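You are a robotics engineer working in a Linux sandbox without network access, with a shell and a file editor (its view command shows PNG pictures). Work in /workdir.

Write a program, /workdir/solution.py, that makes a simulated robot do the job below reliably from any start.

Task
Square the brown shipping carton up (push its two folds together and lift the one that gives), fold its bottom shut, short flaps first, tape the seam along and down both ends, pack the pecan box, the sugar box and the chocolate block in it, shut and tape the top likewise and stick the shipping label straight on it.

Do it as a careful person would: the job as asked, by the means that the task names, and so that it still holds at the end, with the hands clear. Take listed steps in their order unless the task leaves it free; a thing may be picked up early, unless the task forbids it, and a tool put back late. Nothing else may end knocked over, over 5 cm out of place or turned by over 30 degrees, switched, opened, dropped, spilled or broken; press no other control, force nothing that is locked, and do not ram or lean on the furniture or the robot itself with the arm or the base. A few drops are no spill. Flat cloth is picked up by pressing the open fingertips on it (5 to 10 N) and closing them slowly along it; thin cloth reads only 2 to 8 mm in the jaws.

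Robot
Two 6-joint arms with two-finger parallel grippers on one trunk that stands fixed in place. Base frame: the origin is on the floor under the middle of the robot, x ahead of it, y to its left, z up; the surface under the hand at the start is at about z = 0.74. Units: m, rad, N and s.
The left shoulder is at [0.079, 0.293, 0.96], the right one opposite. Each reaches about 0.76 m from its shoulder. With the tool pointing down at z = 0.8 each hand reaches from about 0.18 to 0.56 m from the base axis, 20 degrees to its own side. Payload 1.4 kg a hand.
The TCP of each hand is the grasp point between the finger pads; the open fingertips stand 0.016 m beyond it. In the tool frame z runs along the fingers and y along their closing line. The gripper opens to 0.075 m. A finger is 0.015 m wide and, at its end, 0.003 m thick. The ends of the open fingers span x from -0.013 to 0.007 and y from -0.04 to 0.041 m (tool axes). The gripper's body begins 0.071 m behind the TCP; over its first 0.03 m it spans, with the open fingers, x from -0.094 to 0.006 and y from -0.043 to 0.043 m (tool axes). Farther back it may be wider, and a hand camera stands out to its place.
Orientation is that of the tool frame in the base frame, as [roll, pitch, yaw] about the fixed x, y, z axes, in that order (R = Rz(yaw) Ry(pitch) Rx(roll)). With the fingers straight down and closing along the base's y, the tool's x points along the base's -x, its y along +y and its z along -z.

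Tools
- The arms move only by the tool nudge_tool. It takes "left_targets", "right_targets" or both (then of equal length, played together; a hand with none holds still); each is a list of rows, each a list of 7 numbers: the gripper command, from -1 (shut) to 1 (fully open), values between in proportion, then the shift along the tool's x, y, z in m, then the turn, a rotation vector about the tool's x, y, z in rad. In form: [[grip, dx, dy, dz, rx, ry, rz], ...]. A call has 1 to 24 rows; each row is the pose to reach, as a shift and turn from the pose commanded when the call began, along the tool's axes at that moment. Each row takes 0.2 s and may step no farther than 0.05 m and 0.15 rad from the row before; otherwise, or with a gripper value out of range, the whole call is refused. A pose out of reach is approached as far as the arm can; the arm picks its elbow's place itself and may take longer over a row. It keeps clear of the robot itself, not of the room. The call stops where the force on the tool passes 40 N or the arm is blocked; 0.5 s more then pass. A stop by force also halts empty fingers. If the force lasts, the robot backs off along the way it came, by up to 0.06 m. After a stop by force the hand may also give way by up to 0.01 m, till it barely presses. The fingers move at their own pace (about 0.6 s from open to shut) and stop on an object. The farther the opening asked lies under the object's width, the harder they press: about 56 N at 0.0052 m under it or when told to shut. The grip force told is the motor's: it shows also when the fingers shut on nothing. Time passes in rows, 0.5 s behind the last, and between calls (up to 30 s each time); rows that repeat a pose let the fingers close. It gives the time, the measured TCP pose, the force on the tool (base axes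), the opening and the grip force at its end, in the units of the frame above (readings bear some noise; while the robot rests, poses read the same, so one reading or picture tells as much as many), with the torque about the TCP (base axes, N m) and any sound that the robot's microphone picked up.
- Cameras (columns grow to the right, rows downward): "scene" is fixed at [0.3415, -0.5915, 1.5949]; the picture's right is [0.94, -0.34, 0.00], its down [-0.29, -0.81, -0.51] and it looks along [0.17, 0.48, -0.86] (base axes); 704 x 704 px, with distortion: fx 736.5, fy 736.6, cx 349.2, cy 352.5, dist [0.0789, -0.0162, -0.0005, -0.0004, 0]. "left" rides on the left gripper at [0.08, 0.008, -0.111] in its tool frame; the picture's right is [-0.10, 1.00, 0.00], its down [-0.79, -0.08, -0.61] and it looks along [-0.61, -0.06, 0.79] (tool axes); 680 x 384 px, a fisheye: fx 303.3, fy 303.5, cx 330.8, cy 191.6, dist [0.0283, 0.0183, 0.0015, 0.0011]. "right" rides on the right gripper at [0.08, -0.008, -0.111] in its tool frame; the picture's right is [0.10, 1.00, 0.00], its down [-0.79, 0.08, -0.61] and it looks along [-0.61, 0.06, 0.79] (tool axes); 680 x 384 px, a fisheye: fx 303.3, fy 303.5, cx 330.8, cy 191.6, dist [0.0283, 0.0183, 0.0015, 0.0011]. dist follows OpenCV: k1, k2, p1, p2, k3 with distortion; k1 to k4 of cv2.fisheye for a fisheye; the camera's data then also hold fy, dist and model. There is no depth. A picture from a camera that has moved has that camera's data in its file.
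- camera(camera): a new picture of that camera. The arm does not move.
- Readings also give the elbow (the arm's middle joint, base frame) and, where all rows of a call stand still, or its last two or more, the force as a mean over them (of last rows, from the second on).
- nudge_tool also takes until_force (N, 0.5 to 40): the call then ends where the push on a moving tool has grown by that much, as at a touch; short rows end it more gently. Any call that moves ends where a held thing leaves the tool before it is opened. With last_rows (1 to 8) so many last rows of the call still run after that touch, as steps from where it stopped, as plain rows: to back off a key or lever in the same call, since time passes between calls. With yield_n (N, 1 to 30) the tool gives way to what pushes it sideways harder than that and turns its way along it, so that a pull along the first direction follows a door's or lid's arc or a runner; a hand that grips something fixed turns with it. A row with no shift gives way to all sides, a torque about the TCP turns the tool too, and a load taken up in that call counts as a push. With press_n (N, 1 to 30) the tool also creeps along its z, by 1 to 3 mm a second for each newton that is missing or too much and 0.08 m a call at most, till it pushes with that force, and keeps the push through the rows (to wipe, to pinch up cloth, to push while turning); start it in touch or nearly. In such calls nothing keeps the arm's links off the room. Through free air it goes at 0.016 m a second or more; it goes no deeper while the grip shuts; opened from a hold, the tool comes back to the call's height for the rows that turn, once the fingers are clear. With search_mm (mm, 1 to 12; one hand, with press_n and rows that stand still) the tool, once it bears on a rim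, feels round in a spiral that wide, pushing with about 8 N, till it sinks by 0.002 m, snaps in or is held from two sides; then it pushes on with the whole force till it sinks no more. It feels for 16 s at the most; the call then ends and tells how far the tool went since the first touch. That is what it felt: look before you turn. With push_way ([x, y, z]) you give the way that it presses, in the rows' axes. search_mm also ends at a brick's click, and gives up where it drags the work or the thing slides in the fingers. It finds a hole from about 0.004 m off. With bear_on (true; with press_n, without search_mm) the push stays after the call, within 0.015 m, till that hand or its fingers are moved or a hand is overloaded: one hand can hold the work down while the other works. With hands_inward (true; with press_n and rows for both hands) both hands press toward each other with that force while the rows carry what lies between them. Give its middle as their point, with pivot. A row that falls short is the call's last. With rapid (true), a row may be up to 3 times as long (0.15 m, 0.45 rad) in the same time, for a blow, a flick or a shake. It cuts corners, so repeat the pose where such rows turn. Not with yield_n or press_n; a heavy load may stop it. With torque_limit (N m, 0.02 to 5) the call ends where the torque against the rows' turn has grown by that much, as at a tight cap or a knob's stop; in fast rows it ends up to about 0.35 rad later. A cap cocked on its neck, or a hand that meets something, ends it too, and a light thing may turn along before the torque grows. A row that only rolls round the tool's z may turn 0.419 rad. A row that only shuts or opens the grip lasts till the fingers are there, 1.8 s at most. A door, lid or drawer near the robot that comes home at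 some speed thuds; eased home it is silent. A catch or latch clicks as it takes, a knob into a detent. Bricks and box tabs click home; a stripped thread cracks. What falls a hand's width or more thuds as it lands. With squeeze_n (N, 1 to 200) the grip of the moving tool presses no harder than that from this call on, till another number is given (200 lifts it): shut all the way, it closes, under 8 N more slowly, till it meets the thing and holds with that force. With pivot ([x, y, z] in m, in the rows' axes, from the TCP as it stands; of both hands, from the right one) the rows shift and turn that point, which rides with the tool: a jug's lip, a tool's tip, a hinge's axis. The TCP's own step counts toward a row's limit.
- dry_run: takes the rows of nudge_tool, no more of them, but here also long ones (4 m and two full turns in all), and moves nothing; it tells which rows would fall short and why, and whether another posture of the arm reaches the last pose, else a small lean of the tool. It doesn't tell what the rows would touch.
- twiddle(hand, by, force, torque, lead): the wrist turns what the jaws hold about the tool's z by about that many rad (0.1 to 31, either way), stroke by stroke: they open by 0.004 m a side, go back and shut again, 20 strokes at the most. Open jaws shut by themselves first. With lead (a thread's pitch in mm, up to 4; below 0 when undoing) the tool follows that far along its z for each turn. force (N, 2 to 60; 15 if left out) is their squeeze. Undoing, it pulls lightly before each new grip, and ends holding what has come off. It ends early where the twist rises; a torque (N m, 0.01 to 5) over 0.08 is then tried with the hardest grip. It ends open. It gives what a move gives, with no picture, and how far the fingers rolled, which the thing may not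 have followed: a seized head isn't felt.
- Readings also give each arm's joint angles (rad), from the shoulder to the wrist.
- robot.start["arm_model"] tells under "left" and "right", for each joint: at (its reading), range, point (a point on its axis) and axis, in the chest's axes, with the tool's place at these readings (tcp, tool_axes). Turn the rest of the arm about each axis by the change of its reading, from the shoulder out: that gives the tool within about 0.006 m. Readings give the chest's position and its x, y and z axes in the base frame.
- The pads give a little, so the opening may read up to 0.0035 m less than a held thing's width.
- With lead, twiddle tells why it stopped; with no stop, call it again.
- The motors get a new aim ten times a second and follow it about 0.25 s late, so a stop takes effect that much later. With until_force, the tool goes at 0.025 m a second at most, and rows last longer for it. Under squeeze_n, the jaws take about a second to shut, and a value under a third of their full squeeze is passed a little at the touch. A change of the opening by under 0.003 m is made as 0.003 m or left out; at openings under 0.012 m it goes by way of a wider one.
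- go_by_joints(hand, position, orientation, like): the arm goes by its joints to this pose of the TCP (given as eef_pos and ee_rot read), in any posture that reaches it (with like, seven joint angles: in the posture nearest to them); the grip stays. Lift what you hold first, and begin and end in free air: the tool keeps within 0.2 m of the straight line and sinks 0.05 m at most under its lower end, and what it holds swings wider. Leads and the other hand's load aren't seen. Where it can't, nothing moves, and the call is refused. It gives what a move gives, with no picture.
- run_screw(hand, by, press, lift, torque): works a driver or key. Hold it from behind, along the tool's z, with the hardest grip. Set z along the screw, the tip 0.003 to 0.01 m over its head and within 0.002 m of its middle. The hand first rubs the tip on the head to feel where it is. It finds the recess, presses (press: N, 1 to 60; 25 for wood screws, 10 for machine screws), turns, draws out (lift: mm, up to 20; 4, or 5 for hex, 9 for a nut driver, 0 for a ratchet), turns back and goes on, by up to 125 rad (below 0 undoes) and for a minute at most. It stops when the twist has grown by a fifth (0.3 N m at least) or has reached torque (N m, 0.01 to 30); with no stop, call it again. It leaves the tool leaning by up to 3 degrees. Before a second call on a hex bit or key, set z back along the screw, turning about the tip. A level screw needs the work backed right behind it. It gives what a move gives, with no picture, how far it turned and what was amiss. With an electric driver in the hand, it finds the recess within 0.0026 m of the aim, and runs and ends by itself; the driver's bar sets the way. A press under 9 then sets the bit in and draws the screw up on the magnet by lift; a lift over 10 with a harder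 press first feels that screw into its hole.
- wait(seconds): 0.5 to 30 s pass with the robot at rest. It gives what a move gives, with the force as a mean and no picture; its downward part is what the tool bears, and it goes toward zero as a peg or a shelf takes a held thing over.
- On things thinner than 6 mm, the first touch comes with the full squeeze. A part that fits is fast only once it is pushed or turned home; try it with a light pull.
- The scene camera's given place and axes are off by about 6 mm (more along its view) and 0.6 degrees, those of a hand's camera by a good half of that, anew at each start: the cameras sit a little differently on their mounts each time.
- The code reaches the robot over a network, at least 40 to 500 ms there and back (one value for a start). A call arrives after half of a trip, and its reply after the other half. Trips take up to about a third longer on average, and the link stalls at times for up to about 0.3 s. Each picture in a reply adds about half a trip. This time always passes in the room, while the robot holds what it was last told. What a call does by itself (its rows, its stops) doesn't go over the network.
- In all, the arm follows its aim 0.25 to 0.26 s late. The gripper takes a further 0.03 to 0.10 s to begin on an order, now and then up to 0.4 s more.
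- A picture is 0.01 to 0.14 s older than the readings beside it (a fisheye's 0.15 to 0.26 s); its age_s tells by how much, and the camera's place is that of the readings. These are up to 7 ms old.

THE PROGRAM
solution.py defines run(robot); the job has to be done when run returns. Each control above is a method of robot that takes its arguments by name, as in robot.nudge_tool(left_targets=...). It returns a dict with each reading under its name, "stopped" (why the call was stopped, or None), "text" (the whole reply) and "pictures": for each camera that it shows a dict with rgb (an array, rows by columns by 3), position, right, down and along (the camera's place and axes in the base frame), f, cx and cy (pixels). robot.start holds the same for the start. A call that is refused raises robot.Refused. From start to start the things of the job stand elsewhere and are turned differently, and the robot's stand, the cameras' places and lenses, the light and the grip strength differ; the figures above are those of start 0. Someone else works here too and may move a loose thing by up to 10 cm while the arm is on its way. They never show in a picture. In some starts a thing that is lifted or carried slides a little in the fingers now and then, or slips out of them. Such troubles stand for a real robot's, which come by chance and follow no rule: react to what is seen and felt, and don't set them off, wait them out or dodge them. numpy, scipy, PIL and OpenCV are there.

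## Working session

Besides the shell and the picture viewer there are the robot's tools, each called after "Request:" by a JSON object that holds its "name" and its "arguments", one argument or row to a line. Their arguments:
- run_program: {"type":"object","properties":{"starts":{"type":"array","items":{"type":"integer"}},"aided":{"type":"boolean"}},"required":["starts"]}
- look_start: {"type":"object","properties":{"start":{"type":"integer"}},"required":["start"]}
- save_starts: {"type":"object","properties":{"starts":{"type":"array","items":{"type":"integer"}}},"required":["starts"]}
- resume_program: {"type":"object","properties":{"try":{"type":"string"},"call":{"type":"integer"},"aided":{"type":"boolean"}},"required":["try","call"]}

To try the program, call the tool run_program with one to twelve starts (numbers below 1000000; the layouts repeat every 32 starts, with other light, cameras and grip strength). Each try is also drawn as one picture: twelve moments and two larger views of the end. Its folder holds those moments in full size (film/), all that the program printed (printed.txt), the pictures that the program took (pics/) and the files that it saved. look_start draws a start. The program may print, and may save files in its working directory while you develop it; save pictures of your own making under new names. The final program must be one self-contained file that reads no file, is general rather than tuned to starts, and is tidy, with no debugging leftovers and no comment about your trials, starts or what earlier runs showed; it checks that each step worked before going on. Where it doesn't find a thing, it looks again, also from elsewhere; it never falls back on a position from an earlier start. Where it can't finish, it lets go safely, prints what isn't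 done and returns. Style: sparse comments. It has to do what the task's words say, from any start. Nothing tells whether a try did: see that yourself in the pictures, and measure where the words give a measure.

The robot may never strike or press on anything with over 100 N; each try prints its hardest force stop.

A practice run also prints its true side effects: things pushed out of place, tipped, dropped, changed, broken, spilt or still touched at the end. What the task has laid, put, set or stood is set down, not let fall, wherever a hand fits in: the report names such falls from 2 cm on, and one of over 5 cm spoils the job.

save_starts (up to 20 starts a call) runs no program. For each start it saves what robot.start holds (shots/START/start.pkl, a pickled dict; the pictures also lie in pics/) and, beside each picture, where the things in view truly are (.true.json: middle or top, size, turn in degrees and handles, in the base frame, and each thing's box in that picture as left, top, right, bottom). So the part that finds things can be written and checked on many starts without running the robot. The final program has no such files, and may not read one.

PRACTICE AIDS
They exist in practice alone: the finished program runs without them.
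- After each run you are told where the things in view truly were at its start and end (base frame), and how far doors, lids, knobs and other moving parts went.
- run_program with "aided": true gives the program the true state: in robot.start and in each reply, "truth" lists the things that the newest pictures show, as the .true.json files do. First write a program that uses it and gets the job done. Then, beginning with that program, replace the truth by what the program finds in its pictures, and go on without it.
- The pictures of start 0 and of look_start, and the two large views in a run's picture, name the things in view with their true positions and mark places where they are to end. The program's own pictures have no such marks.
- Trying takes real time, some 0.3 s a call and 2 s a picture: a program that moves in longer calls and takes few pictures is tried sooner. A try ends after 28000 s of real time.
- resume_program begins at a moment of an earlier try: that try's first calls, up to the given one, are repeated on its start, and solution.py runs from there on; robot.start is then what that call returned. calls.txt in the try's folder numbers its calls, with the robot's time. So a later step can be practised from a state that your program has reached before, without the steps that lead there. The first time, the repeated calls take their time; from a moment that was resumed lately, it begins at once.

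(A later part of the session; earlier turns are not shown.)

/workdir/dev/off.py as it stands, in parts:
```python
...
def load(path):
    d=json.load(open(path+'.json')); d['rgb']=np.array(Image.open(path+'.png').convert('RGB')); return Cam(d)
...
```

```bash
cd /workdir/dev; for f in e7 e10 e13 e15 e16; do echo "#### $f"; cat $f.py; done
```

```text
#### e7
def hinge(b,*cams):
    for c in cams:
        tell(b,c)
        w=[x['now'] if 'back' not in n else 180-x['now'] for n,x in b.truth.items() if 'wall' in n]
        if w: return w[0]
def run(robot):
    b = Bot(robot)
    cx, yl = 0.42, 0.21
    corr={h:np.zeros(3) for h in SIDE}
    def P(h,p,tilt,F=(0,0,0)):
        R=Rx(-SIDE[h]*tilt)@Ry(-20)@DOWN
        return loaded(h,p+corr[h]-0.016*R[:,2],R,(p,vec(*F)))
    def tipof(h):
        p,R=b.pose(h); return p+0.016*R[:,2]
    b.move(left=[P('left',vec(cx,yl+0.022,z),7) for z in (0.86,0.736)], right=[P('right',vec(cx,yl-0.392,z),7) for z in (0.86,0.742)], grip={'left':-1,'right':-1})
    b.move(left=P('left',vec(cx,yl+0.010,0.738),7,(0,-3,-2)),right=P('right',vec(cx,yl-0.376,0.745),7,(0,3,0)),step=0.008)
    out=[]
    def AC(a):
        ya=yl-0.16*(1-np.cos(rad(min(a,90))))*np.clip((a-10)/20,0,1)
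        return vec(cx,ya,0.7435),vec(cx,ya-0.22-0.16*np.cos(rad(a)),0.7435+0.16*np.sin(rad(a)))
    def poses(F,a):
        A,C=AC(a)
        d=unit(A-C)
        tl=np.interp(a,[20,55,105],[7,15,57]); tr=np.interp(a,[20,90],[7,-15])
        up=np.clip((a-20)/15,0,1)
        return P('left',A+vec(0,0.010-0.006*up,-0.0055+0.008*up),tl,-F*d[1]*Y+Z*(-2*(1-up)-F*d[2]*up*0.7)-2*up*Y),P('right',C+vec(0,0.004,-0.008)+vec(0,-0.008,0)*np.clip((a-20)/70,0,1),tr,F*d)
    def note(tag):
        b.show(tag)
        t=hinge(b,'right','scene')
        c=b.truth.get('c',{})
        out.append('%s th%s L%s R%s f%s%s %s y%s t%s'%(tag,t,tipof('left').round(3),tipof('right').round(3),b.force('left')[1:].round(),b.force('right')[1:].round(),c.get('centre'),c.get('yaw'),c.get('tilt')))
        return t
    def step(F,a):
        l,r=poses(F,a)
        if not b.move(left=l,right=r,step=0.015): b.show('stop'); print('\n'.join(out)); raise SystemExit
        for h in SIDE: corr[h][0]-=0.4*(tipof(h)[0]-cx)
    for F in (10,16,20,24,26,28,30):
        step(F,11)
        if F>20 and note('F%d'%F)>6: break
    for F,a in ((26,14),(23,18),(20,24),(18,30),(16,38),(15,46),(14,55),(13,65),(12,75),(11,85),(10,95),(9,105)):
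        step(F,a)
        if a>30:
            e=tipof('left')[1]-AC(a)[0][1]-0.005
            corr['left'][1]-=0.5*e
        if a in (30,46,65,85,105): note('a%d'%a)
    def over(a,F=10):
        A,C=AC(a)
        phi=np.interp(a,[105,135],[22,5])
        return P('right',C+vec(0,-0.006,-0.006),-20,F*vec(0,np.sin(rad(phi)),-np.cos(rad(phi))))
    b.go('right',over(110,11),step=0.015)
    p,R=b.pose('left'); b.go('left',(p-0.1*R[:,2],R),(vec(0.42,0.32,0.93),Ry(-20)@DOWN)); note('alone')
    for top,hold in ((135,0),(135,10),(155,0)):
        b.go('right',*[over(a) for a in np.linspace(110,top,4)],step=0.015)
        if hold: b.wait(hold)
        note('over%d'%top)
        b.go('right',*[over(a,F) for a,F in ((110,5),(90,0),(75,-1),(60,-2))],step=0.015); note(' back')
        b.go('right',*[over(a,F) for a,F in ((75,0),(90,4),(105,11))],step=0.015)
    b.go('right',*[over(a,F) for a,F in ((90,0),(75,-1),(60,-2))],step=0.015); note(' back')
    print(' '*1200+'\n'+'\n'.join(out))
#### e10
def tip_pose(h,p,R,F=(0,0,0)):
    return loaded(h,p-0.016*R[:,2],R,(p,np.asarray(F,float)))
def flapgrip(K,c,psi,flex,along=0,back=0):
    a,w,h=K.T
    hinge=c+0.082*w-0.0555*h+along*a
    hf=np.cos(rad(flex))*h-np.sin(rad(flex))*w
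    z=np.cos(rad(psi))*hf+np.sin(rad(psi))*a
    y=-unit(np.cross(hf,a))
    return hinge-0.058*hf-back*z, np.column_stack([np.cross(y,z),y,z])
def body(b):
    for n,c,sz,y in (('pecan',[0.436,0.316,0.762],[0.115,0.055,0.045],87),('sugar',[0.275,-0.273,0.762],[0.1,0.052,0.044],75),('choc',[0.29,0.36,0.753],[0.085,0.05,0.026],-92),('feeder',[0.53,0.31,0.777],[0.12,0.146,0.075],-90),('gun',[0.489,-0.316,0.769],[0.307,0.125,0.058],10),('leaflet',[0.78,0.02,0.87],[0.19,0.42,0.265],0)):
        b.world[n]=box(c,sz,Rz(y))
    c,K,th,_=report(b,'start'); carton_boxes(b,c,K)
    p,R=flapgrip(K,c,35,15); p[2]=c[2]+0.082
    b.jaws('right',1)
    b.travel('right',p-0.07*R[:,2],R)
    b.go('right',(p,R),step=0.015); b.jaws('right',-1); state(b,'grip'); report(b,'grip')
    ways=[]
    for phi in np.linspace(15,99,8):
        yaw=np.interp(phi,[50,99],[0,-30])
        z=0.76+0.083*abs(np.cos(rad(phi-9)))+0.1355*np.sin(rad(phi-9))
        ways.append(flapgrip(Rz(yaw)@rotv(K[:,0]*rad(phi-9))@K,vec(c[0],c[1],z),35,9))
    b.go('right',*ways[:4]); report(b,'mid')
    b.go('right',*ways[4:]); state(b,'hang'); report(b,'hang')
    K1=Rz(-30)@rotv(K[:,0]*np.pi/2)@K; c1=vec(c[0],c[1],0.874)
    b.go('right',flapgrip(K1,c1,35,0),step=0.01); report(b,'down')
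    K1=Rz(30)@K1
    b.go('right',flapgrip(K1,c1,35,-15),step=0.01); report(b,'yawed')
    b.jaws('right',1); p,R=b.cmd['right']; b.go('right',(p-0.07*R[:,2],R))
    c,K,th,_=report(b,'free')
    carton_boxes(b,c,K); checkpoint(b,'stood')
    a=K[:,0]; yaw=deg(np.arctan2(a[1],a[0]))-90
    def P(h,phi,off=0,F=0,r=0.055):
        s=SIDE[h]; f=rad(phi)
        d=np.cos(f)*Z-s*np.sin(f)*a; n=s*np.cos(f)*a+np.sin(f)*Z
        tip=c+s*0.11*a+0.052*Z+r*d+(0.0035+off)*n+Rz(yaw)@vec(-0.02,0,0)
        R=Rz(yaw)@Ry(-15)@Rx(-s*np.interp(phi,[0,90],[35,5]))@DOWN
        return loaded(h,tip+s*0.039*R[:,1]-0.016*R[:,2],R,(tip,-n*F))
    def both(*ways,**kw): return b.move(**{h:[P(h,*w) for w in ways] for h in SIDE},**kw)
    for h in SIDE:
        b.travel(h,*P(h,0,0.04)); check(b,h,[P(h,f) for f in (0,45,90,135)])
    both((0,0.03),grip={'left':1,'right':1}); state(b,'near')
    both((0,),(20,0,2),(45,0,4),step=0.015); state(b,'45'); report(b,'45')
    both((70,0,4),(90,0,3),step=0.015); state(b,'90'); report(b,'90')
    both((90,0.05),step=0.015); report(b,'off')
    both((90,0,2),(110,0,2),(135,0,2),step=0.015); state(b,'135'); report(b,'135')
    both((110,),(90,0.0),(90,0.05),step=0.015); report(b,'off')
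    b.wait(10); report(b,'off10')
    checkpoint(b,'short')
def run(robot): harness(Mover(robot),body)
#### e13
def body(b):
    k=seen(b,'start'); model(b,k)
    def both(f,*ways,**kw): return b.move(**{h:[f(k,h,**w) for w in ways] for h in SIDE},**kw)
    D=dict
    for h in SIDE:
        gaps(b,h,[poke(k,h,a) for a in (0,45,95)],('carton flap left','carton flap right'),0.0)
        gaps(b,h,[tuck(k,h,a) for a in (50,95,135)],('carton flap left','carton flap right'),0.0)
        b.jaws(h,-1); b.travel(h,*poke(k,h,0,off=0.03))
    for w in (D(angle=5,force=1),D(angle=10,force=2),D(angle=20,force=3),D(angle=35,force=4),D(angle=65,force=4),D(angle=95,force=4)):
        both(poke,w,step=0.015); state(b,w['angle']); r=report(b,'  ')
        if w['angle']==10: b.wait(5); r=report(b,'  wait')
        if r[2]<70: return
    both(poke,D(angle=70),D(angle=45,off=0.01),D(angle=20,off=0.04))
    k=seen(b,'pre'); k.angles.update(left=50,right=50); model(b,k); checkpoint(b,'pre')
    for h in SIDE: b.travel(h,*tuck(k,h,45,off=0.035))
    both(tuck,D(angle=50),D(angle=90,force=4),D(angle=115,force=5),D(angle=138,force=6),step=0.015); state(b,'135'); report(b,'135')
    b.wait(10)
    both(tuck,D(angle=110),D(angle=80),D(angle=50,off=0.03),step=0.015); k=seen(b,'tucked'); k.angles.update(left=70,right=70); model(b,k); checkpoint(b,'tucked')
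def run(robot): harness(Mover(robot),body)
#### e15
def gun_truth(b,tag='gun'):
    for c in ('scene','right','left'):
        b.truth={}; b.look(c); t=b.truth.get('red tape gun')
        if t: say(tag,t['centre'],t['yaw'],t['tilt']); return vec(*t['centre']),Rz(t['yaw'])
def park(b,h):
    p,R=b.cmd[h]; b.go(h,(p-0.04*R[:,2],R)); b.travel(h,vec(0.33,0.3*SIDE[h],1.03),Ry(-25)@DOWN)
def body(b):
    k=seen(b,'start'); k.angles.update(left=80,right=90); model(b,k)
    def both(f,*ways,**kw): return b.move(**{h:[f(k,h,**w) for w in ways] for h in SIDE},**kw)
    D=dict
    both(tuck,D(angle=70),D(angle=90,force=3),D(angle=115,force=5),step=0.015)
    a=145
    for i in range(6):
        b.move(left=tuck(k,'left',a,6),right=tuck(k,'right',130,5)); r=report(b,'tuck%d'%a); e=153-r[3].get('lb',153)
        if e<2: break
        a+=min(0.6*e,8)
    b.wait(12)
    both(tuck,D(angle=110),D(angle=80),D(angle=50,off=0.03),step=0.015); k=seen(b,'tucked'); k.angles.update(left=90,right=90); model(b,k)
    for h in SIDE: park(b,h)
    checkpoint(b,'tucked')
    swivel(b,k,(0.45,0.0),68)
    k=seen(b,'turned'); k.angles.update(left=90,right=90); model(b,k); checkpoint(b,'turned')
    for h in SIDE:
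        b.jaws(h,-1); b.travel(h,*shove(k,h,0,off=0.03))
    for w in (D(angle=10,force=3),D(angle=25,force=4),D(angle=45,force=5),D(angle=70,force=5),D(angle=90,force=7)):
        both(shove,w,step=0.015); state(b,w['angle']); r=report(b,'  ')
        if w['angle']==45 and min(r[3].get('bb',90),r[3].get('fb',90))<20: return
    k=seen(b,'shut'); k.angles.update(left=90,right=90,near=90,far=90); model(b,k)
    b.wait(10)
    b.move(right=shove(k,'right',90,8,u=-0.07,tilt=45,r=0.045),left=span(k,0.03,8,0.03),step=0.008); state(b,'aside'); report(b,'aside')
    b.go('left',(*span(k,0.03,8,0.03),-0.7),(*span(k,0.03,8,0.0),1),span(k,0.03,14),step=0.005); state(b,'span')
    p,R=b.cmd['right']; b.go('right',(p-0.06*R[:,2]+0.04*Z,R)); k=seen(b,'held'); k.angles.update(left=90,right=90,near=90,far=90); model(b,k); b.k=k.__dict__
    checkpoint(b,'held')
    g,G=vec(0.489,-0.316,0.769),Rz(10)
    n=gun_grip(False,20,-0.065); p,R=gun_tool(g,G,n,weight=0)
    b.jaws('right',0.5); b.travel('right',p-0.07*R[:,2],R); b.go('right',(p,R),step=0.015); b.jaws('right',-1); state(b,'gun')
    del b.world['gun']
    roll=g+G@vec(0.037,0.009,0)
    way=[(roll-Rz(y)@vec(0.037,0.009,0)+0.008*Z,Rz(y)) for y in np.linspace(10,75,5)]
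    b.go('right',*[gun_tool(*w,n) for w in way],step=0.015); state(b,'swung')
    g,G=way[-1][0]-0.008*Z,way[-1][1]; b.go('right',gun_tool(g,G,n,weight=0)); b.jaws('right',0.5)
    p,R=b.cmd['right']; b.go('right',(p-0.07*R[:,2],R))
    if 'Fake' not in str(b.robot): g,G=gun_truth(b)
    b.world['gun']=box(g,[0.307,0.125,0.058],G)
    f=gun_grip(True,10,-0.05); p,R=gun_tool(g,G,f,weight=0); say('flipped',ik('right',p,R)[1])
    b.travel('right',p-0.07*R[:,2],R); b.go('right',(p,R),step=0.015); b.jaws('right',-1); state(b,'gun'); b.look('right')
    b.go('right',gun_tool(g+0.1*Z,G,f),step=0.015); state(b,'lifted'); gun_truth(b)
    del b.world['gun']; b.held['right']=gun_balls(f)
    checkpoint(b,'gun')
def run(robot): harness(Mover(robot),body)
#### e16
def gun_truth(b,tag='gun'):
    for c in ('scene','right','left'):
        b.truth={}; b.look(c); t=b.truth.get('red tape gun')
        if t: say(tag,t['centre'],t['yaw'],t['tilt']); return vec(*t['centre']),Rz(t['yaw'])
def park(b,h):
    p,R=b.cmd[h]; b.go(h,(p-0.04*R[:,2],R)); b.travel(h,vec(0.33,0.3*SIDE[h],1.03),Ry(-25)@DOWN)
def body(b):
    k=seen(b,'start'); k.angles.update(left=90,right=90); model(b,k)
    def both(f,*ways,**kw): return b.move(**{h:[f(k,h,**w) for w in ways] for h in SIDE},**kw)
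    D=dict
    def tip(h): p,R=b.pose(h); return p+R@TIP
    for h,r in (('left',0.035),('right',0.062)):
        b.jaws(h,-1); b.travel(h,*shove(k,h,0,off=0.03,r=r))
    for f in (3,7,8.5,10,11.5,13):
        a=min(2.5*f,25)
        b.move(right=shove(k,'right',a,r=0.06/np.cos(rad(a)),side=f),left=shove(k,'left',f,r=0.035,side=f),step=0.015); state(b,f); t=report(b,'  ')
        gap=(tip('left')-tip('right'))@k.v; say('gap',gap)
        if gap<0.128: break
    for a,f,r in ((50,7,0.066),(70,7,0.062),(90,14,0.06)):
        c=f*np.cos(rad(a))
        b.move(right=shove(k,'right',a,f,r=r),left=shove(k,'left',c,c,r=0.035),step=0.015); state(b,a); t=report(b,'  ')
    if t[3].get('fb',0)<80: return
    k=seen(b,'half')
    b.go('left',shove(k,'left',0,off=0.01,r=0.035),shove(k,'left',0,off=0.01,r=0.062),step=0.015)
    g0=(k.at(0.084,0,0)-tip('right'))@k.v
    for f in (3,7,8.5,10,11.5,13):
        a=min(2.5*f,25)
        b.move(left=shove(k,'left',a,r=0.06/np.cos(rad(a)),side=f),right=shove(k,'right',90,17,r=0.06,side=min(5,0.7*f)),step=0.015); state(b,f); t=report(b,'  ')
        gap=g0-(tip('left')-tip('right'))@k.v; say('went',gap)
        if gap>0.034: break
    for a,f,r in ((50,7,0.066),(70,7,0.062),(90,8,0.055)):
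        c=f*np.cos(rad(a))
        b.move(left=shove(k,'left',a,f,r=r),right=shove(k,'right',90,15 if a<80 else 8,r=0.06,side=0.7*c),step=0.015); state(b,a); t=report(b,'  ')
    if t[3].get('bb',0)<80: return
    k=seen(b,'shut'); k.angles.update(left=90,right=90,near=90,far=90); model(b,k)
    b.wait(10)
    b.move(right=shove(k,'right',90,8,u=-0.07,tilt=45,r=0.045),left=span(k,0.03,8,0.03),step=0.008); state(b,'aside'); report(b,'aside')
    b.go('left',(*span(k,0.03,8,0.03),-0.7),(*span(k,0.03,8,0.0),1),span(k,0.03,14),step=0.005); state(b,'span')
    p,R=b.cmd['right']; b.go('right',(p-0.06*R[:,2]+0.04*Z,R)); k=seen(b,'held'); k.angles.update(left=90,right=90,near=90,far=90); model(b,k); b.k=k.__dict__
    checkpoint(b,'held')
    g,G=vec(0.489,-0.316,0.769),Rz(10)
    n=gun_grip(False,20,-0.065); p,R=gun_tool(g,G,n,weight=0)
    b.jaws('right',0.5); b.travel('right',p-0.07*R[:,2],R); b.go('right',(p,R),step=0.015); b.jaws('right',-1); state(b,'gun')
    del b.world['gun']
    roll=g+G@vec(0.037,0.009,0)
    way=[(roll-Rz(y)@vec(0.037,0.009,0)+0.008*Z,Rz(y)) for y in np.linspace(10,75,5)]
    b.go('right',*[gun_tool(*w,n) for w in way],step=0.015); state(b,'swung')
    g,G=way[-1][0]-0.008*Z,way[-1][1]; b.go('right',gun_tool(g,G,n,weight=0)); b.jaws('right',0.5)
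    p,R=b.cmd['right']; b.go('right',(p-0.07*R[:,2],R))
    if 'Fake' not in str(b.robot): g,G=gun_truth(b)
    b.world['gun']=box(g,[0.307,0.125,0.058],G)
    f=gun_grip(True,10,-0.05); p,R=gun_tool(g,G,f,weight=0); say('flipped',ik('right',p,R)[1])
    b.travel('right',p-0.07*R[:,2],R); b.go('right',(p,R),step=0.015); b.jaws('right',-1); state(b,'gun'); b.look('right')
    b.go('right',gun_tool(g+0.1*Z,G,f),step=0.015); state(b,'lifted'); gun_truth(b)
    del b.world['gun']; b.held['right']=gun_balls(f)
    checkpoint(b,'gun')
def run(robot): harness(Mover(robot),body)
```

```bash
cd /workdir/dev; for f in e18 e19 e20 e21 e24 e25 e27; do echo "#### $f"; cat $f.py; done
```

```text
#### e18
def body(b):
    k=seen(b,'start'); k.angles.update(left=90,right=90,near=90,far=90); model(b,k); T=Taper(b,k); T.S['bias']=vec(0.006,-0.002,-0.014)
    b.go('left',span(k,0.03,15))
    T.go(-0.145,0,85,gain=0); T.go(-0.14,-0.05,85); T.go(-0.14,-0.05,85)
    W=(1,0,1); P=(1,1,0)
    for f in (2,6): T.go(-END,-0.05,85,f,free=W)
    roller_truth(b,k)
    for z in (-0.03,-0.012): T.go(-END,z,85,6,0.7,free=W)
    T.go(-END,-0.005,85,1,0.7,free=W)
    T.go(-END,RIM+0.007,85,0.3,0.7,free=(1,0,0)); r=T.go(-0.103,RIM+0.005,85,0.7,0.5)
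    if r[1]<-0.11: r=T.go(-0.1,RIM+0.005,85,0.7,0.5)
    for f in (2,6): T.go(-0.103,RIM,85,0.5,-f,free=P)
    T.go(-0.09,RIM,85,0.7,-6,free=P); checkpoint(b,'top')
    b.go('left',span(k,0.04,0,z=0.015),(*span(k,0.06,0,v=0.05,z=0.03),-1),shove(k,'left',90,off=0.02,r=0.025,tilt=40,u=0.02),shove(k,'left',90,15,r=0.025,tilt=40,u=0.02),step=0.015)
    state(b,'aside'); report(b,'aside','scene'); checkpoint(b,'aside')
    for u in np.arange(-0.07,0.106,0.034): T.go(u,RIM,round(np.interp(u,[-0.095,0.1],[80,42])),0.7,-6,free=P)
    roller_truth(b,k); report(b,'end','scene'); checkpoint(b,'end')
    T.go(0.11,RIM,40,0.7,-1,free=P); T.go(END+0.007,RIM,40,0.7,-0.3,free=(1,0,0)); T.go(END+0.005,-0.012,40,0.5,-0.7)
    for f in (2,6): T.go(END,-0.012,40,-f,-0.5,free=W)
    for z in (-0.03,-0.05): T.go(END,z,40,-6,-0.7,free=W)
    roller_truth(b,k); b.look('left'); report(b,'down','scene'); checkpoint(b,'down')
def run(robot): harness(Mover(robot),body)
#### e19
def body(b):
    k=Carton([0.454,-0.004,0.876],66.5); k.angles.update(left=90,right=90,near=90,far=90); model(b,k); T=Taper(b,k)
    W=(1,0,1)
    for beta in (45,50,55,60,66):
        T.go(END-0.004,-0.05,beta,-4,-0.5,free=W); b.look('scene')
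        if 'snap' in str(b.r.get('heard')): break
    else:
        for z in (-0.06,-0.07): T.go(END-0.004,z,beta,-4,-0.7,free=W)
    roller_truth(b,k); checkpoint(b,'tilted')
    T.go(END+0.02,-0.05,beta); T.go(END+0.05,-0.04,beta); b.look('scene'); b.look('left')
    T.go(END+0.05,0.05,beta); b.look('scene'); b.look('left')
    p,R=b.cmd['left']; b.go('left',(p+0.12*Z,R)); report(b,'free','left'); b.look('scene')
    checkpoint(b,'cut')
def run(robot): harness(Mover(robot),body)
#### e20
def body(b):
    k=seen(b,'start'); k.angles.update(left=90,right=90,near=90,far=90); model(b,k)
    f=gun_grip(True,10,-0.05); g,G=vec(0.523,-0.34,0.769),Rz(75)
    b.travel('left',vec(0.33,0.3,1.03),Ry(-25)@DOWN)
    b.travel('right',*gun_tool(g+0.06*Z,G,f)); b.go('right',gun_tool(g+0.005*Z,G,f),gun_tool(g,G,f,weight=0),step=0.01); state(b,'down')
    b.jaws('right',0.5); b.held['right']=np.zeros((0,4)); p,R=b.cmd['right']; b.go('right',(p-0.07*R[:,2],R)); b.world['gun']=box(g,[0.307,0.125,0.058],G)
    b.look('scene'); t=b.truth.get('red tape gun'); say('gun',t and (t['centre'],t['yaw']))
    checkpoint(b,'laid')
    def both(grip,*ways,**kw): return b.move(**{h:[clasp(h,*rolled(*w[:4]),*grip,*w[4:]) for w in ways] for h in SIDE},**kw)
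    c,yaw=k.c,k.yaw; home=vec(0.45,0)
    for start,grip in ((0,(30,0)),(90,(-60,-0.025))):
        for h in SIDE:
            b.jaws(h,0.9); b.travel(h,*clasp(h,*rolled(c,yaw,start),*grip,off=0.03))
        both(grip,(c,yaw,start,0,0,0),(c,yaw,start,0,6,0),step=0.01); state(b,'clasp'); report(b,'  ','scene')
        both(grip,((c[:2]+home)/2,(yaw+90)/2,start,0.008,6,0,0.5),(home,90,start,0.012,6,0,0.5),step=0.01,turn=0.06); state(b,'yawed'); report(b,'  ','scene')
        for part in ((10,20,30,45),(55,65,75,85,90)):
            both(grip,*[(home,90,start+a,0.012,6,0,0.5) for a in part],step=0.012,turn=0.07); state(b,'roll'); report(b,'  ','scene')
        both(grip,(home,90,start+90,-0.004,6,0),(home,90,start+90,-0.002,0,0),(home,90,start+90,0,0,0.03),step=0.008); r=report(b,'set')
        c,yaw=home,90
        C,Q=rolled(c,yaw,start+90); b.world={n:x for n,x in b.world.items() if not n.startswith('carton')}; b.world['carton']=box(C-0.038*Q[:,2],[0.227,0.167,0.195],Q)
        checkpoint(b,'roll%d'%start)
def run(robot): harness(Mover(robot),body)
#### e21
def body(b):
    def both(*ways,**kw): return b.move(**{h:[clasp(h,*w) for w in ways] for h in SIDE},**kw)
    home=vec(0.47,0); F=7; Y0=76
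    c,K,_,_=report(b,'look'); w=K[:,1]*np.sign(K[1,1]); yaw=deg(np.arctan2(w[1],w[0]))
    C,Q=rolled(c,yaw,0); b.world={n:x for n,x in b.world.items() if not n.startswith('carton')}; b.world['carton']=box(C-0.038*Q[:,2],[0.227,0.167,0.195],Q)
    for h in SIDE:
        b.jaws(h,0.8 if h=='right' else -1); b.travel(h,*clasp(h,c,yaw,0,off=0.03))
        gaps(b,h,[clasp(h,home,Y0,a,0.01) for a in (0,30,60,90)],('carton',),0.07)
    both((c,yaw,0),(c,yaw,0,0,F),step=0.01)
    both((home,Y0,0,0.008,F),step=0.01,turn=0.06)
    for a in (15,30,45,60,75,90):
        both((home,Y0,a-7.5,0.012,F),(home,Y0,a,0.012,F),step=0.012,turn=0.07); r=true_carton(b); got=deg(np.arccos(-r[1][2,2]))
        say(a,round(got),r[0],r[1][:,1].round(2),b.r.get('heard'))
        if abs(got-a)>25: return
    both((home,Y0,90,-0.004,F),(home,Y0,90,-0.002),(home,Y0,90,0,0,0.03),step=0.008)
    report(b,'lying'); checkpoint(b,'lying')
def run(robot): harness(Mover(robot),body)
#### e24
def body(b):
    c,K,_,_=report(b,'look'); w=K[:,1]*np.sign(K[1,1]); yaw=deg(np.arctan2(w[1],w[0]))
    C,Q=rolled(c,yaw,90); b.world={n:x for n,x in b.world.items() if not n.startswith('carton')}; b.world['carton']=box(C-0.038*Q[:,2],[0.227,0.167,0.195],Q)
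    b.travel('left',vec(0.33,0.33,1.03),Ry(-25)@DOWN)
    b.jaws('right',0.4); b.travel('right',*lug(C,Q,22,0,1,back=0.05)); b.go('right',lug(C,Q,22,0,1),step=0.015); b.jaws('right',-1); state(b,'grip'); report(b,'grip','scene')
    def at(t,clear=0.015,flex=None):
        C,Q=rolled(c[:2]+(vec(0.41,-0.04)-c[:2])*t,np.interp(t,[0.3,1],[yaw,10]),90+90*t,clear)
        p,R=lug(C,Q,22,18*t if flex is None else flex,1)
        return loaded('right',p,R,(C,1.2*Z))
    b.go('right',*[at(t) for t in np.linspace(0,0.5,4)],step=0.02,turn=0.1); report(b,'mid','scene')
    b.go('right',*[at(t) for t in np.linspace(0.5,1,4)],step=0.02,turn=0.1); report(b,'hang','scene')
    b.go('right',at(1,0,8),at(1,-0.001,-5),step=0.01,turn=0.06); state(b,'down'); report(b,'down','scene')
    b.jaws('right',0.4); p,R=b.cmd['right']; b.go('right',(p-0.07*R[:,2],R)); k=seen(b,'up'); model(b,k); park(b,'right'); b.look('scene')
    for n,t in b.truth.items():
        if not n.startswith('c '): say(n,t)
    checkpoint(b,'up')
def run(robot): harness(Mover(robot),body)
#### e25
def item(b,name):
    for c in ('scene','left','right'):
        b.truth={}; b.look(c); t=b.truth.get(name)
        if t: say(name,t['centre'],t['yaw'],t['tilt']); return vec(*t['centre']),Rz(t['yaw'])
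def options(b,name,c,G):
    h,size=GOODS[name]; p,R=goods_grip(name); room=b.room(h,(name,'table'),size[1]+0.014,True); out=[]
    rim=c+np.array([[x*size[0]/2,y*size[1]/2,0] for x in np.linspace(-1,1,7) for y in (-1,1)])@G.T; rim[:,2]=b.world['label'][0][2]
    for G in (G,G@Rz(180)):
        Q=[ik(h,c+G@p+z*Z,G@R) for z in (0,0.03,0.06)]
        out.append((min(min(room(q) for q,m in Q)-0.006,distance(b.world['label'],rim).min()-0.008,(min(m for q,m in Q)-0.1)*0.05),G))
    return max(out,key=lambda o:o[0])
def drag(b,name,c,G):
    h,size=GOODS[name]; best=[]
    for a,d in itertools.product((-35,-15,15,35,145,165,195,215),(0.04,0.06,0.08)):
        s=G@Rz(a)@X*d
        rim=c+s+np.array([[x*size[0]/2,y*size[1]/2,0] for x in np.linspace(-1,1,7) for y in (-1,0,1)])@G.T
        free=min(distance(x,rim).min() for n,x in b.world.items() if n not in (name,'table'))
        best.append((min(options(b,name,c+s,G)[0],0.012,free)-0.02*d,s))
    m,s=max(best,key=lambda o:o[0]); say('drag',m,s)
    p=c+size[2]/2*Z; f=unit(s)*3; room=b.room(h,(name,'table'),0.0,True)
    def score(R):
        Q=[ik(h,*touch(h,x,R)) for x in (p+0.04*Z,p,p+s,p+s+0.04*Z)]
        return min(min(room(q),m*0.05) for q,m in Q)
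    R=max((Rz(a)@Ry(-t)@DOWN for a in range(-120,121,30) for t in (0,15)),key=score); say('room',score(R))
    b.jaws(h,-1); b.travel(h,*touch(h,p+0.04*Z,R)); b.go(h,touch(h,p,R,-7*Z),touch(h,p+s,R,-7*Z+f),touch(h,p+s,R),touch(h,p+s+0.04*Z,R),step=0.01)
def fetch(b,k,name):
    h,size=GOODS[name]; p,R=goods_grip(name)
    for attempt in range(6):
        b.held[h]=np.zeros((0,4))
        c,G=item(b,name); b.world[name]=box(c,size,G); m,G=options(b,name,c,G)
        if m<0: drag(b,name,c,G); continue
        b.jaws(h,opening(size[1]+0.016)); b.travel(h,c+G@p+0.05*Z,G@R)
        if np.linalg.norm(item(b,name)[0]-c)>0.005: continue
        b.go(h,(c+G@p,G@R),step=0.015); b.jaws(h,-1,squeeze_n=40); state(b,'grip')
        if abs(b.r[h+'_width']-size[1])>0.005: b.jaws(h,1); b.by(h,0.06*Z); continue
        del b.world[name]
        B=balls([-size[0]/2+0.02,0,0],[size[0]/2-0.02,0,0],4,0.034); b.held[h]=np.column_stack([(B[:,:3]-p)@R,B[:,3]])
        if b.go(h,(c+G@p+0.06*Z,G@R)) and b.travel(h,*stow(k,name,0.21,2)): b.held[h]=np.zeros((0,4)); return
        state(b,'lost')
def body(b):
    k=seen(b,'start'); model(b,k)
    b.world['label']=box([0.518,0.31,0.815],[0.114,0.076,0.002]); b.world['feeder']=box([0.544,0.31,0.777],[0.118,0.12,0.075])
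    for name,key in (('pecan box','pecan'),('sugar box','sugar'),('chocolate block','choc')): b.world[name]=b.world.pop(key)
    for name,(h,size) in GOODS.items():
        checkpoint(b,name[:3])
        fetch(b,k,name); b.look(h)
        b.go(h,*[stow(k,name,z,2) for z in np.linspace(0.19,0.02,8)],step=0.02); say('low',b.cmd[h][0]-b.pose(h)[0])
        b.go(h,stow(k,name,-0.004),step=0.008); say('down',b.cmd[h][0]-b.pose(h)[0]); b.look(h)
        b.jaws(h,opening(size[1]+0.008))
        p,R=b.cmd[h]
        b.go(h,(p+0.03*(k.R@Ry(-STOW[name]['lean'])@Z),R),*[stow(k,name,z) for z in (0.1,0.15,0.19)],step=0.02); c,G=item(b,name)
        b.travel(h,vec(0.33,0.3*SIDE[h],1.03),Ry(-25)@DOWN); k=seen(b,'in'); model(b,k); say('  rel',k.R.T@(c-k.c))
    b.look('scene'); checkpoint(b,'packed')
def run(robot): harness(Mover(robot),body)
#### e27
def item(b,name):
    for c in ('scene','left','right'):
        b.truth={}; b.look(c); t=b.truth.get(name)
        if t: say(name,t['centre'],t['yaw'],t['tilt']); return vec(*t['centre']),Rz(t['yaw'])
def options(b,name,c,G):
    h,size=GOODS[name]; p,R=goods_grip(name); room=b.room(h,(name,'table'),size[1]+0.014,True); out=[]
    rim=c+np.array([[x*size[0]/2,y*size[1]/2,0] for x in np.linspace(-1,1,7) for y in (-1,1)])@G.T; rim[:,2]=b.world['label'][0][2]
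    for G in (G,G@Rz(180)):
        Q=[ik(h,c+G@p+z*Z,G@R) for z in (0,0.03,0.06)]
        out.append((min(min(room(q) for q,m in Q)-0.006,distance(b.world['label'],rim).min()-0.008,(min(m for q,m in Q)-0.1)*0.05),G))
    return max(out,key=lambda o:o[0])
def drag(b,name,c,G):
    h,size=GOODS[name]; best=[]
    for a,d in itertools.product((-35,-15,15,35,145,165,195,215),(0.04,0.06,0.08)):
        s=G@Rz(a)@X*d
        rim=c+s+np.array([[x*size[0]/2,y*size[1]/2,0] for x in np.linspace(-1,1,7) for y in (-1,0,1)])@G.T
        free=min(distance(x,rim).min() for n,x in b.world.items() if n not in (name,'table'))
        best.append((min(options(b,name,c+s,G)[0],0.012,free)-0.02*d,s))
    m,s=max(best,key=lambda o:o[0]); say('drag',m,s)
    p=c+size[2]/2*Z; f=unit(s)*3; room=b.room(h,(name,'table'),0.0,True)
    def score(R):
        Q=[ik(h,*touch(h,x,R)) for x in (p+0.04*Z,p,p+s,p+s+0.04*Z)]
        return min(min(room(q),m*0.05) for q,m in Q)
    R=max((Rz(a)@Ry(-t)@DOWN for a in range(-120,121,30) for t in (0,15)),key=score); say('room',score(R))
    b.jaws(h,-1); b.travel(h,*touch(h,p+0.04*Z,R)); b.go(h,touch(h,p,R,-7*Z),touch(h,p+s,R,-7*Z+f),touch(h,p+s,R),touch(h,p+s+0.04*Z,R),step=0.01)
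def fetch(b,k,name):
    h,size=GOODS[name]; p,R=goods_grip(name)
    for attempt in range(6):
        b.held[h]=np.zeros((0,4))
        c,G=item(b,name); b.world[name]=box(c,size,G); m,G=options(b,name,c,G)
        if m<0: drag(b,name,c,G); continue
        b.jaws(h,opening(size[1]+0.016)); b.travel(h,c+G@p+0.05*Z,G@R)
        if np.linalg.norm(item(b,name)[0]-c)>0.005: continue
        b.go(h,(c+G@p,G@R),step=0.015); b.jaws(h,-1,squeeze_n=40); state(b,'grip')
        if abs(b.r[h+'_width']-size[1])>0.005: b.jaws(h,1); b.by(h,0.06*Z); continue
        del b.world[name]
        B=balls([-size[0]/2+0.02,0,0],[size[0]/2-0.02,0,0],4,0.034); b.held[h]=np.column_stack([(B[:,:3]-p)@R,B[:,3]])
        if b.go(h,(c+G@p+0.06*Z,G@R)) and b.travel(h,*stow(k,name,0.21,2)): b.held[h]=np.zeros((0,4)); return
        state(b,'lost')
def pack(b):
    k=seen(b,'start'); model(b,k)
    b.world['label']=box([0.518,0.31,0.815],[0.114,0.076,0.002]); b.world['feeder']=box([0.544,0.31,0.777],[0.118,0.12,0.075])
    for name,(h,size) in list(GOODS.items())[1:]:
        checkpoint(b,name[:3])
        fetch(b,k,name); b.look(h)
        b.go(h,*[stow(k,name,z,2) for z in np.linspace(0.19,0.02,8)],step=0.02); say('low',b.cmd[h][0]-b.pose(h)[0])
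        b.go(h,stow(k,name,-0.004),step=0.008); say('down',b.cmd[h][0]-b.pose(h)[0]); b.look(h)
        b.jaws(h,opening(size[1]+0.008))
        p,R=b.cmd[h]
        b.go(h,(p+0.03*(k.R@Ry(-STOW[name]['lean'])@Z),R),*[stow(k,name,z) for z in (0.1,0.15,0.19)],step=0.02); c,G=item(b,name)
        b.travel(h,vec(0.33,0.3*SIDE[h],1.03),Ry(-25)@DOWN); k=seen(b,'in'); model(b,k); say('  rel',k.R.T@(c-k.c))
    b.look('scene'); checkpoint(b,'packed')
def body(b):
    pack(b)
    k=seen(b,'start'); model(b,k)
    def both(f,*ways,**kw): return b.move(**{h:[f(k,h,**w) for w in ways] for h in SIDE},**kw)
    D=dict
    def tip(h): p,R=b.pose(h); return p+R@TIP
    for h in SIDE:
        b.jaws(h,-1,squeeze_n=200); b.travel(h,*poke(k,h,0,off=0.03))
    both(poke,D(angle=5,force=1),D(angle=10,force=2),D(angle=20,force=3),D(angle=35,force=4),D(angle=65,force=4),D(angle=95,force=4),step=0.012); state(b,'poked'); report(b,'  ','scene')
    b.wait(3)
    both(poke,D(angle=70),D(angle=45,off=0.01),D(angle=20,off=0.04))
    k=seen(b,'pre'); k.angles.update(left=50,right=50); model(b,k)
    for h in SIDE: b.travel(h,*tuck(k,h,45,off=0.035))
    both(tuck,D(angle=50),D(angle=90,force=4),D(angle=115,force=5),D(angle=138,force=6),D(angle=152,force=6),step=0.012); state(b,'152'); report(b,'152')
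    b.wait(15); report(b,'152')
    both(tuck,D(angle=110),D(angle=80),D(angle=50,off=0.03),step=0.015); k=seen(b,'tucked'); k.angles.update(left=90,right=90); model(b,k)
    for h in SIDE: park(b,h)
    checkpoint(b,'tucked')
    swivel(b,k,(0.45,0.0),68)
    k=seen(b,'turned'); k.angles.update(left=90,right=90); model(b,k); checkpoint(b,'turned')
    for h,r in (('left',0.035),('right',0.062)):
        b.jaws(h,-1); b.travel(h,*shove(k,h,0,off=0.03,r=r))
    for f in (3,7,8.5,10,11.5,13):
        a=min(2.5*f,25)
        b.move(right=shove(k,'right',a,r=0.06/np.cos(rad(a)),side=f),left=shove(k,'left',f,r=0.035,side=f),step=0.015); t=report(b,f)
        gap=(tip('left')-tip('right'))@k.v; say('gap',gap)
        if gap<0.128: break
    for a,f,r in ((50,7,0.066),(70,7,0.062),(90,14,0.06)):
        c=f*np.cos(rad(a))
        b.move(right=shove(k,'right',a,f,r=r),left=shove(k,'left',c,c,r=0.035),step=0.015); t=report(b,a)
    checkpoint(b,'half')
def run(robot): harness(Mover(robot),body)
```

View /workdir/start0/pics/000_scene.png

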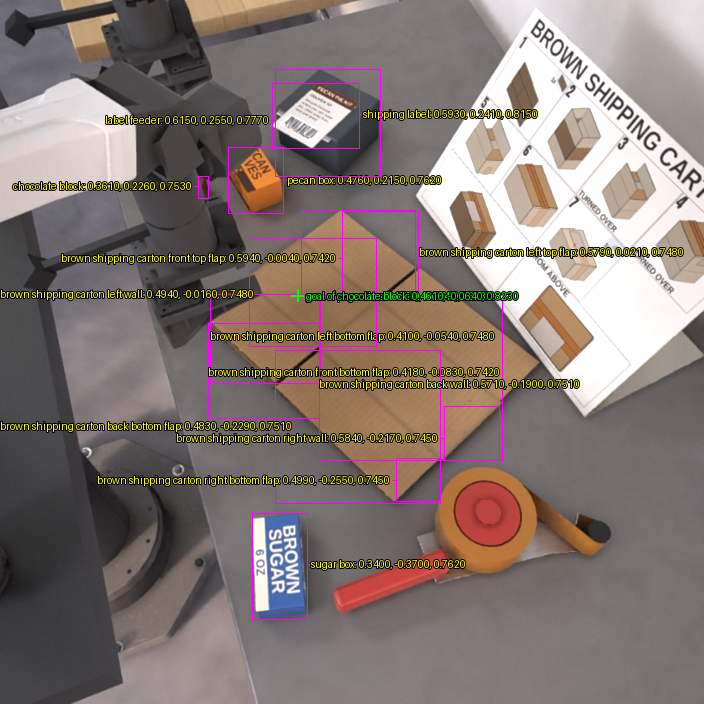

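```bash
cd /workdir; cat dev/fake.py dev/mont.py; ls shots | head -50; ls shots/0 shots/0/pics; python3 -c "
import json
for t in json.load(open('shots/0/pics/000_scene.true.json')) if True else []:
    print(t)
" | cut -c1-330 | head -40
```

```text
# kinematic dry run of solution.py: fake.py [cx cy cz yaw_of_a updown]
import sys,os,io,contextlib
os.makedirs('/tmp/fake',exist_ok=True); os.chdir('/tmp/fake')
G={}; exec(compile(open('/workdir/solution.py').read(),'/workdir/solution.py','exec'),G); globals().update({k:v for k,v in G.items() if not k.startswith('__')})
st=pickle.loads(base64.b64decode(STATE)) if STATE else {'cmd':{h:(vec(0.33,0.16*SIDE[h],0.956),DOWN) for h in SIDE},'grip':{h:1 for h in SIDE}}
class Fake:
    class Refused(Exception): pass
    def __init__(s):
        s.p=dict(st['cmd']); s.g=dict(st['grip']); s.t=0; s.start=s.read()
    def read(s):
        r={'time':s.t,'stopped':None,'text':'','pictures':{}}
        for h in SIDE:
            r.update({h+'_eef_pos':s.p[h][0],h+'_ee_rot':to_rpy(s.p[h][1]),h+'_contact_force':np.zeros(3),h+'_torque':np.zeros(3),h+'_width':(s.g[h]+1)*0.0375,h+'_gripper_force':0,h+'_joint angles':ik(h,*s.p[h])[0]})
        return r
    def nudge_tool(s,left_targets=None,right_targets=None,**kw):
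        for h,rows in (('left',left_targets),('right',right_targets)):
            if rows is None: continue
            A=np.array([[0]*7]+rows); assert len(rows)<=24
            assert np.linalg.norm(np.diff(A[:,1:4],axis=0),axis=1).max()<=0.05
            p,R=s.p[h]; s.p[h]=(p+R@A[-1,1:4],R@rotv(A[-1,4:])); s.g[h]=A[-1,0]; n=len(rows)
        s.t+=0.2*n+0.7
        return s.read()
    def wait(s,seconds): s.t+=seconds; return s.read()
    def go_by_joints(s,hand,position,orientation): s.p[hand]=(vec(*position),rpy(orientation)); return s.read()
    def camera(s,camera): return {'pictures':{camera:None}}
if len(sys.argv)>1:
    a=list(map(float,sys.argv[1:])); A=Rz(a[3])@X; H=Z*a[4]
    k=(vec(*a[:3]),np.column_stack([A,np.cross(H,A),H]),90,{})
else: k=st.get('last_k')
G['true_carton']=lambda b,*c:k
G['report']=lambda b,tag,*c:k
G['state']=lambda *a:None
G["gun_truth"]=lambda *a:None; G["roller_truth"]=lambda *a:(None,None)
f=io.StringIO()
with contextlib.redirect_stdout(f): G['run'](Fake())
print(f.getvalue().split(' '*3000)[0])
import sys,glob,os
from PIL import Image, ImageDraw
# usage: mont.py run cols width pattern...   (pattern: glob within pics/, optional @x0,y0,x1,y1 crop)
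run=sys.argv[1]; cols=int(sys.argv[2]); w=int(sys.argv[3])
d=sorted(glob.glob('/workdir/runs/*'))[-1] if run=='last' else glob.glob(f'/workdir/runs/{run}*')[0]
ims=[]
for pat in sys.argv[4:]:
    crop=None
    if '@' in pat: pat,c=pat.split('@'); crop=tuple(map(int,c.split(',')))
    fs=sorted(glob.glob(f'{d}/{pat}' if '/' in pat else f'{d}/pics/{pat}.png'))
    for f in fs:
        if os.path.basename(f).startswith('000') and '000' not in pat: continue
        im=Image.open(f).convert('RGB')
        if crop: im=im.crop(crop)
        im=im.resize((w,int(w*im.height/im.width)),Image.LANCZOS)
        ImageDraw.Draw(im).text((3,3),os.path.basename(f)[:-4],fill=(255,255,0)); ims.append(im)
rows=[ims[i:i+cols] for i in range(0,len(ims),cols)]
W=Image.new('RGB',(w*cols,sum(max(i.height for i in r) for r in rows))); y=0
for r in rows:
    for k,i in enumerate(r): W.paste(i,(k*w,y))
    y+=max(i.height for i in r)
W.save('/tmp/a.png'); print(d,W.size,len(ims))
0
1
10
11
12
13
14
15
16
17
18
19
2
20
21
22
23
24
25
26
27
28
29
3
30
31
4
5
6
7
8
9
shots/0:
pics
start.pkl

shots/0/pics:
000_left.json
000_left.png
000_left.true.json
000_right.json
000_right.png
000_right.true.json
000_scene.json
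000_scene.png
000_scene.true.json
time_s
things
```

```bash
cd /workdir/runs; ls | tr '\n' ' '; for r in $(grep -l "over155" */printed.txt | tail -1); do echo; echo "== $r"; tail -n 22 $r | cut -c1-200; done; for r in $(grep -l "CK stood" */printed.txt | tail -1); do echo "== $r"; tail -n 26 $r | cut -c1-200; done
```

```text
003_start2 004_start2 005_start27 006_start27 007_start27 008_start27 009_start27 010_start27 011_start27 012_start27 013_start27 014_start27 015_start27 016_start27 017_start27 018_start27 019_start27 020_start27 021_start27 022_start27 023_start27 024_start27 025_start27 026_start27 027_start27 028_start27 029_start27 030_start27 031_start27 032_start27 033_start27 034_start27 035_start27 036_start27 037_start27 038_start27 039_start27 040_start27 041_start27 042_start27 043_start27 044_start27 045_start27 046_start27 047_start27 048_start27 049_start27 050_start27 051_start27 052_start27 053_start27 054_start27 055_start27 056_start27 057_start27 058_start27 059_start27 060_start27 061_start27 062_start27 063_start27 064_start13 064_start19 064_start21 064_start30 064_start4 064_start6 
== 018_start27/printed.txt
#41 over155 t=58 | l p[0.421 0.319 0.928] e[ 1 -1 -2] a[-0.4  0.1  0.1] F[-0. -0.  0.] w0.0000 | r p[ 0.42  -0.046  0.82 ] e[  6 -21  32] a[-4.2 -1.4  0.8] F[ 1. -5.  9.] w0.0000
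   T: rw=135.0 rbf=-0.0 rtf=-0.0 fbf=0.1 ftf=0.4 bw=45.0 bbf=0.0 btf=0.0 lw=135.0 c [0.43, -0.011, 0.742] y-87.0 t0 c inside [0.381, -0.013, 0.823] y-87.0 tNone
#43  back t=62 | l p[0.421 0.319 0.928] e[ 1 -1 -2] a[-0.4  0.1  0.1] F[ 0.  1. -1.] w0.0000 | r p[ 0.432 -0.175  0.895] e[-2  0 -1] a[0.1 0.1 0. ] F[1. 1. 0.] w0.0000
   T: rw=91.3 rbf=-0.0 rtf=-0.0 bw=88.7 bbf=0.0 btf=0.0 lw=91.3 fbf=0.1 c [0.429, -0.011, 0.742] y-88.0 t0 c inside [0.38, -0.013, 0.823] y-88.0 tNone
#46  back t=67 | l p[0.421 0.319 0.928] e[ 1 -1 -2] a[-0.4  0.1  0.1] F[ 0. -1. -0.] w0.0000 | r p[ 0.434 -0.174  0.896] e[0 1 1] a[ 0.5  0.3 -0.3] F[ 1. -0.  0.] w0.0000
   T: rw=91.3 rbf=-0.0 rtf=-0.0 bw=88.7 bbf=0.0 btf=0.0 lw=91.3 fbf=0.1 c [0.429, -0.011, 0.742] y-88.0 t0 c inside [0.38, -0.013, 0.823] y-88.0 tNone
                                                                                                                                                                                                        
F24 th2.1 L[0.414 0.209 0.739] R[ 0.403 -0.155  0.76 ] f[22.  2.][-22.   0.] [0.419, 0.102, 0.746] y-92.0 t2
F26 th6.9 L[0.413 0.208 0.739] R[ 0.404 -0.155  0.759] f[23.  2.][-24.   2.] [0.42, 0.102, 0.742] y-92.0 t0
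a30 th26.8 L[0.413 0.189 0.74 ] R[ 0.436 -0.164  0.813] f[17. -0.][-16.   3.] [0.429, 0.081, 0.742] y-87.0 t0
a46 th46.9 L[0.424 0.164 0.75 ] R[ 0.429 -0.164  0.853] f[15. -1.][-12.   9.] [0.434, 0.054, 0.747] y-90.0 t3
a65 th89.2 L[0.429 0.115 0.757] R[ 0.425 -0.158  0.89 ] f[7. 4.][-5. 23.] [0.432, -0.015, 0.755] y-90.0 t7
a85 th114.5 L[0.42  0.054 0.779] R[ 0.416 -0.133  0.88 ] f[ 1. -1.][-0.  0.] [0.425, -0.056, 0.766] y-91.0 t11
a105 th119.1 L[0.421 0.064 0.769] R[ 0.421 -0.104  0.876] f[ 1. -0.][-2. -1.] [0.427, -0.047, 0.761] y-90.0 t8
alone th113.1 L[0.426 0.319 0.912] R[ 0.418 -0.105  0.862] f[ 1. -1.][-0.  1.] [0.428, -0.042, 0.742] y-88.0 t0
over135 th135.0 L[0.426 0.319 0.913] R[ 0.42  -0.066  0.826] f[-0.  0.][-3.  2.] [0.428, -0.04, 0.742] y-88.0 t0
 back th83.8 L[0.426 0.319 0.913] R[ 0.438 -0.183  0.883] f[-0.  0.][-1.  1.] [0.428, -0.04, 0.742] y-88.0 t0
over135 th133.7 L[0.426 0.319 0.913] R[ 0.421 -0.064  0.825] f[ 0. -0.][-1.  1.] [0.427, -0.034, 0.742] y-88.0 t0
 back th89.9 L[0.426 0.319 0.913] R[ 0.439 -0.181  0.881] f[-1. -1.][0. 0.] [0.427, -0.034, 0.742] y-88.0 t0
over155 th135.0 L[0.426 0.319 0.913] R[ 0.425 -0.052  0.806] f[-0.  0.][-5.  9.] [0.43, -0.011, 0.742] y-87.0 t0
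 back th91.3 L[0.426 0.319 0.913] R[ 0.438 -0.181  0.881] f[ 1. -1.][1. 0.] [0.429, -0.011, 0.742] y-88.0 t0
 back th91.3 L[0.426 0.319 0.913] R[ 0.44  -0.179  0.882] f[-1. -0.][-0.  0.] [0.429, -0.011, 0.742] y-88.0 t0
== 021_start27/printed.txt
off10 c [ 0.443 -0.001  0.876] a [-0.03  1.    0.  ] h [-0. -0. -1.] th 91 lb38 rb71
CK short call 84
                                                                                                                                                                                                        
start c [ 0.429 -0.009  0.824] a [-0.04  1.    0.  ] h [ 1.    0.04 -0.  ] th 91 
#57 grip l[0.406 0.269 0.914] F[0. 0. 0.] w0.000 r[0.334 0.005 0.927] F[-0. -0.  2.] w0.003
grip c [ 0.428 -0.005  0.824] a [-0.04  1.    0.  ] h [ 1.    0.04 -0.01] th 94 bb-11
mid c [ 0.401 -0.019  0.906] a [-0.04  1.   -0.07] h [ 0.62 -0.03 -0.78] th 88 bb-2
#61 hang l[0.406 0.269 0.914] F[ 1.  0. -0.] w0.000 r[ 0.514 -0.044  0.99 ] F[1. 1. 0.] w0.003
hang c [ 0.422 -0.017  0.908] a [ 0.44  0.89 -0.07] h [-0.16 -0.   -0.99] th 88 bb-3
down c [ 0.44  -0.017  0.887] a [ 0.45  0.89 -0.04] h [ 0.01 -0.05 -1.  ] th 88 bb-3
yawed c [ 0.434 -0.001  0.882] a [-0.03  1.   -0.  ] h [ 0.07 -0.   -1.  ] th 83 bb8
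free c [ 0.441 -0.001  0.876] a [-0.03  1.    0.  ] h [-0. -0. -1.] th 83 bb2
CK stood call 69
  chk  left room 0.043 margin 0.53
  chk  right room 0.140 margin 0.52
#72 near l[0.42  0.174 0.962] F[-1. -0. -1.] w0.075 r[ 0.432 -0.178  0.962] F[-0. -0.  0.] w0.075
#73 45 l[0.415 0.112 0.957] F[-2.  3.  3.] w0.075 r[ 0.432 -0.119  0.961] F[ 1. -5.  4.] w0.074
45 c [ 0.443 -0.005  0.876] a [-0.03  1.    0.  ] h [-0. -0. -1.] th 83 bb-2 fb-3 lb42 rb33
#75 90 l[0.418 0.098 0.929] F[-2.  2.  2.] w0.075 r[ 0.429 -0.097  0.934] F[-1. -1.  4.] w0.075
90 c [ 0.445 -0.002  0.876] a [-0.01  1.    0.  ] h [-0. -0. -1.] th 88 bb-2 fb-2 lb85 rb86
off c [ 0.443 -0.003  0.876] a [0. 1. 0.] h [-0. -0. -1.] th 88 bb-2 fb-2 lb42 rb45
#79 135 l[0.426 0.097 0.894] F[ 1. -3.  2.] w0.075 r[ 0.427 -0.104  0.893] F[-0.  1.  2.] w0.075
135 c [0.444 0.003 0.876] a [-0.01  1.    0.  ] h [-0. -0. -1.] th 91 bb-2 fb-2 lb44 rb136
off c [ 0.443 -0.001  0.876] a [-0.03  1.    0.  ] h [-0. -0. -1.] th 91 lb38 rb71
off10 c [ 0.443 -0.001  0.876] a [-0.03  1.    0.  ] h [-0. -0. -1.] th 91 lb38 rb71
CK short call 84
```

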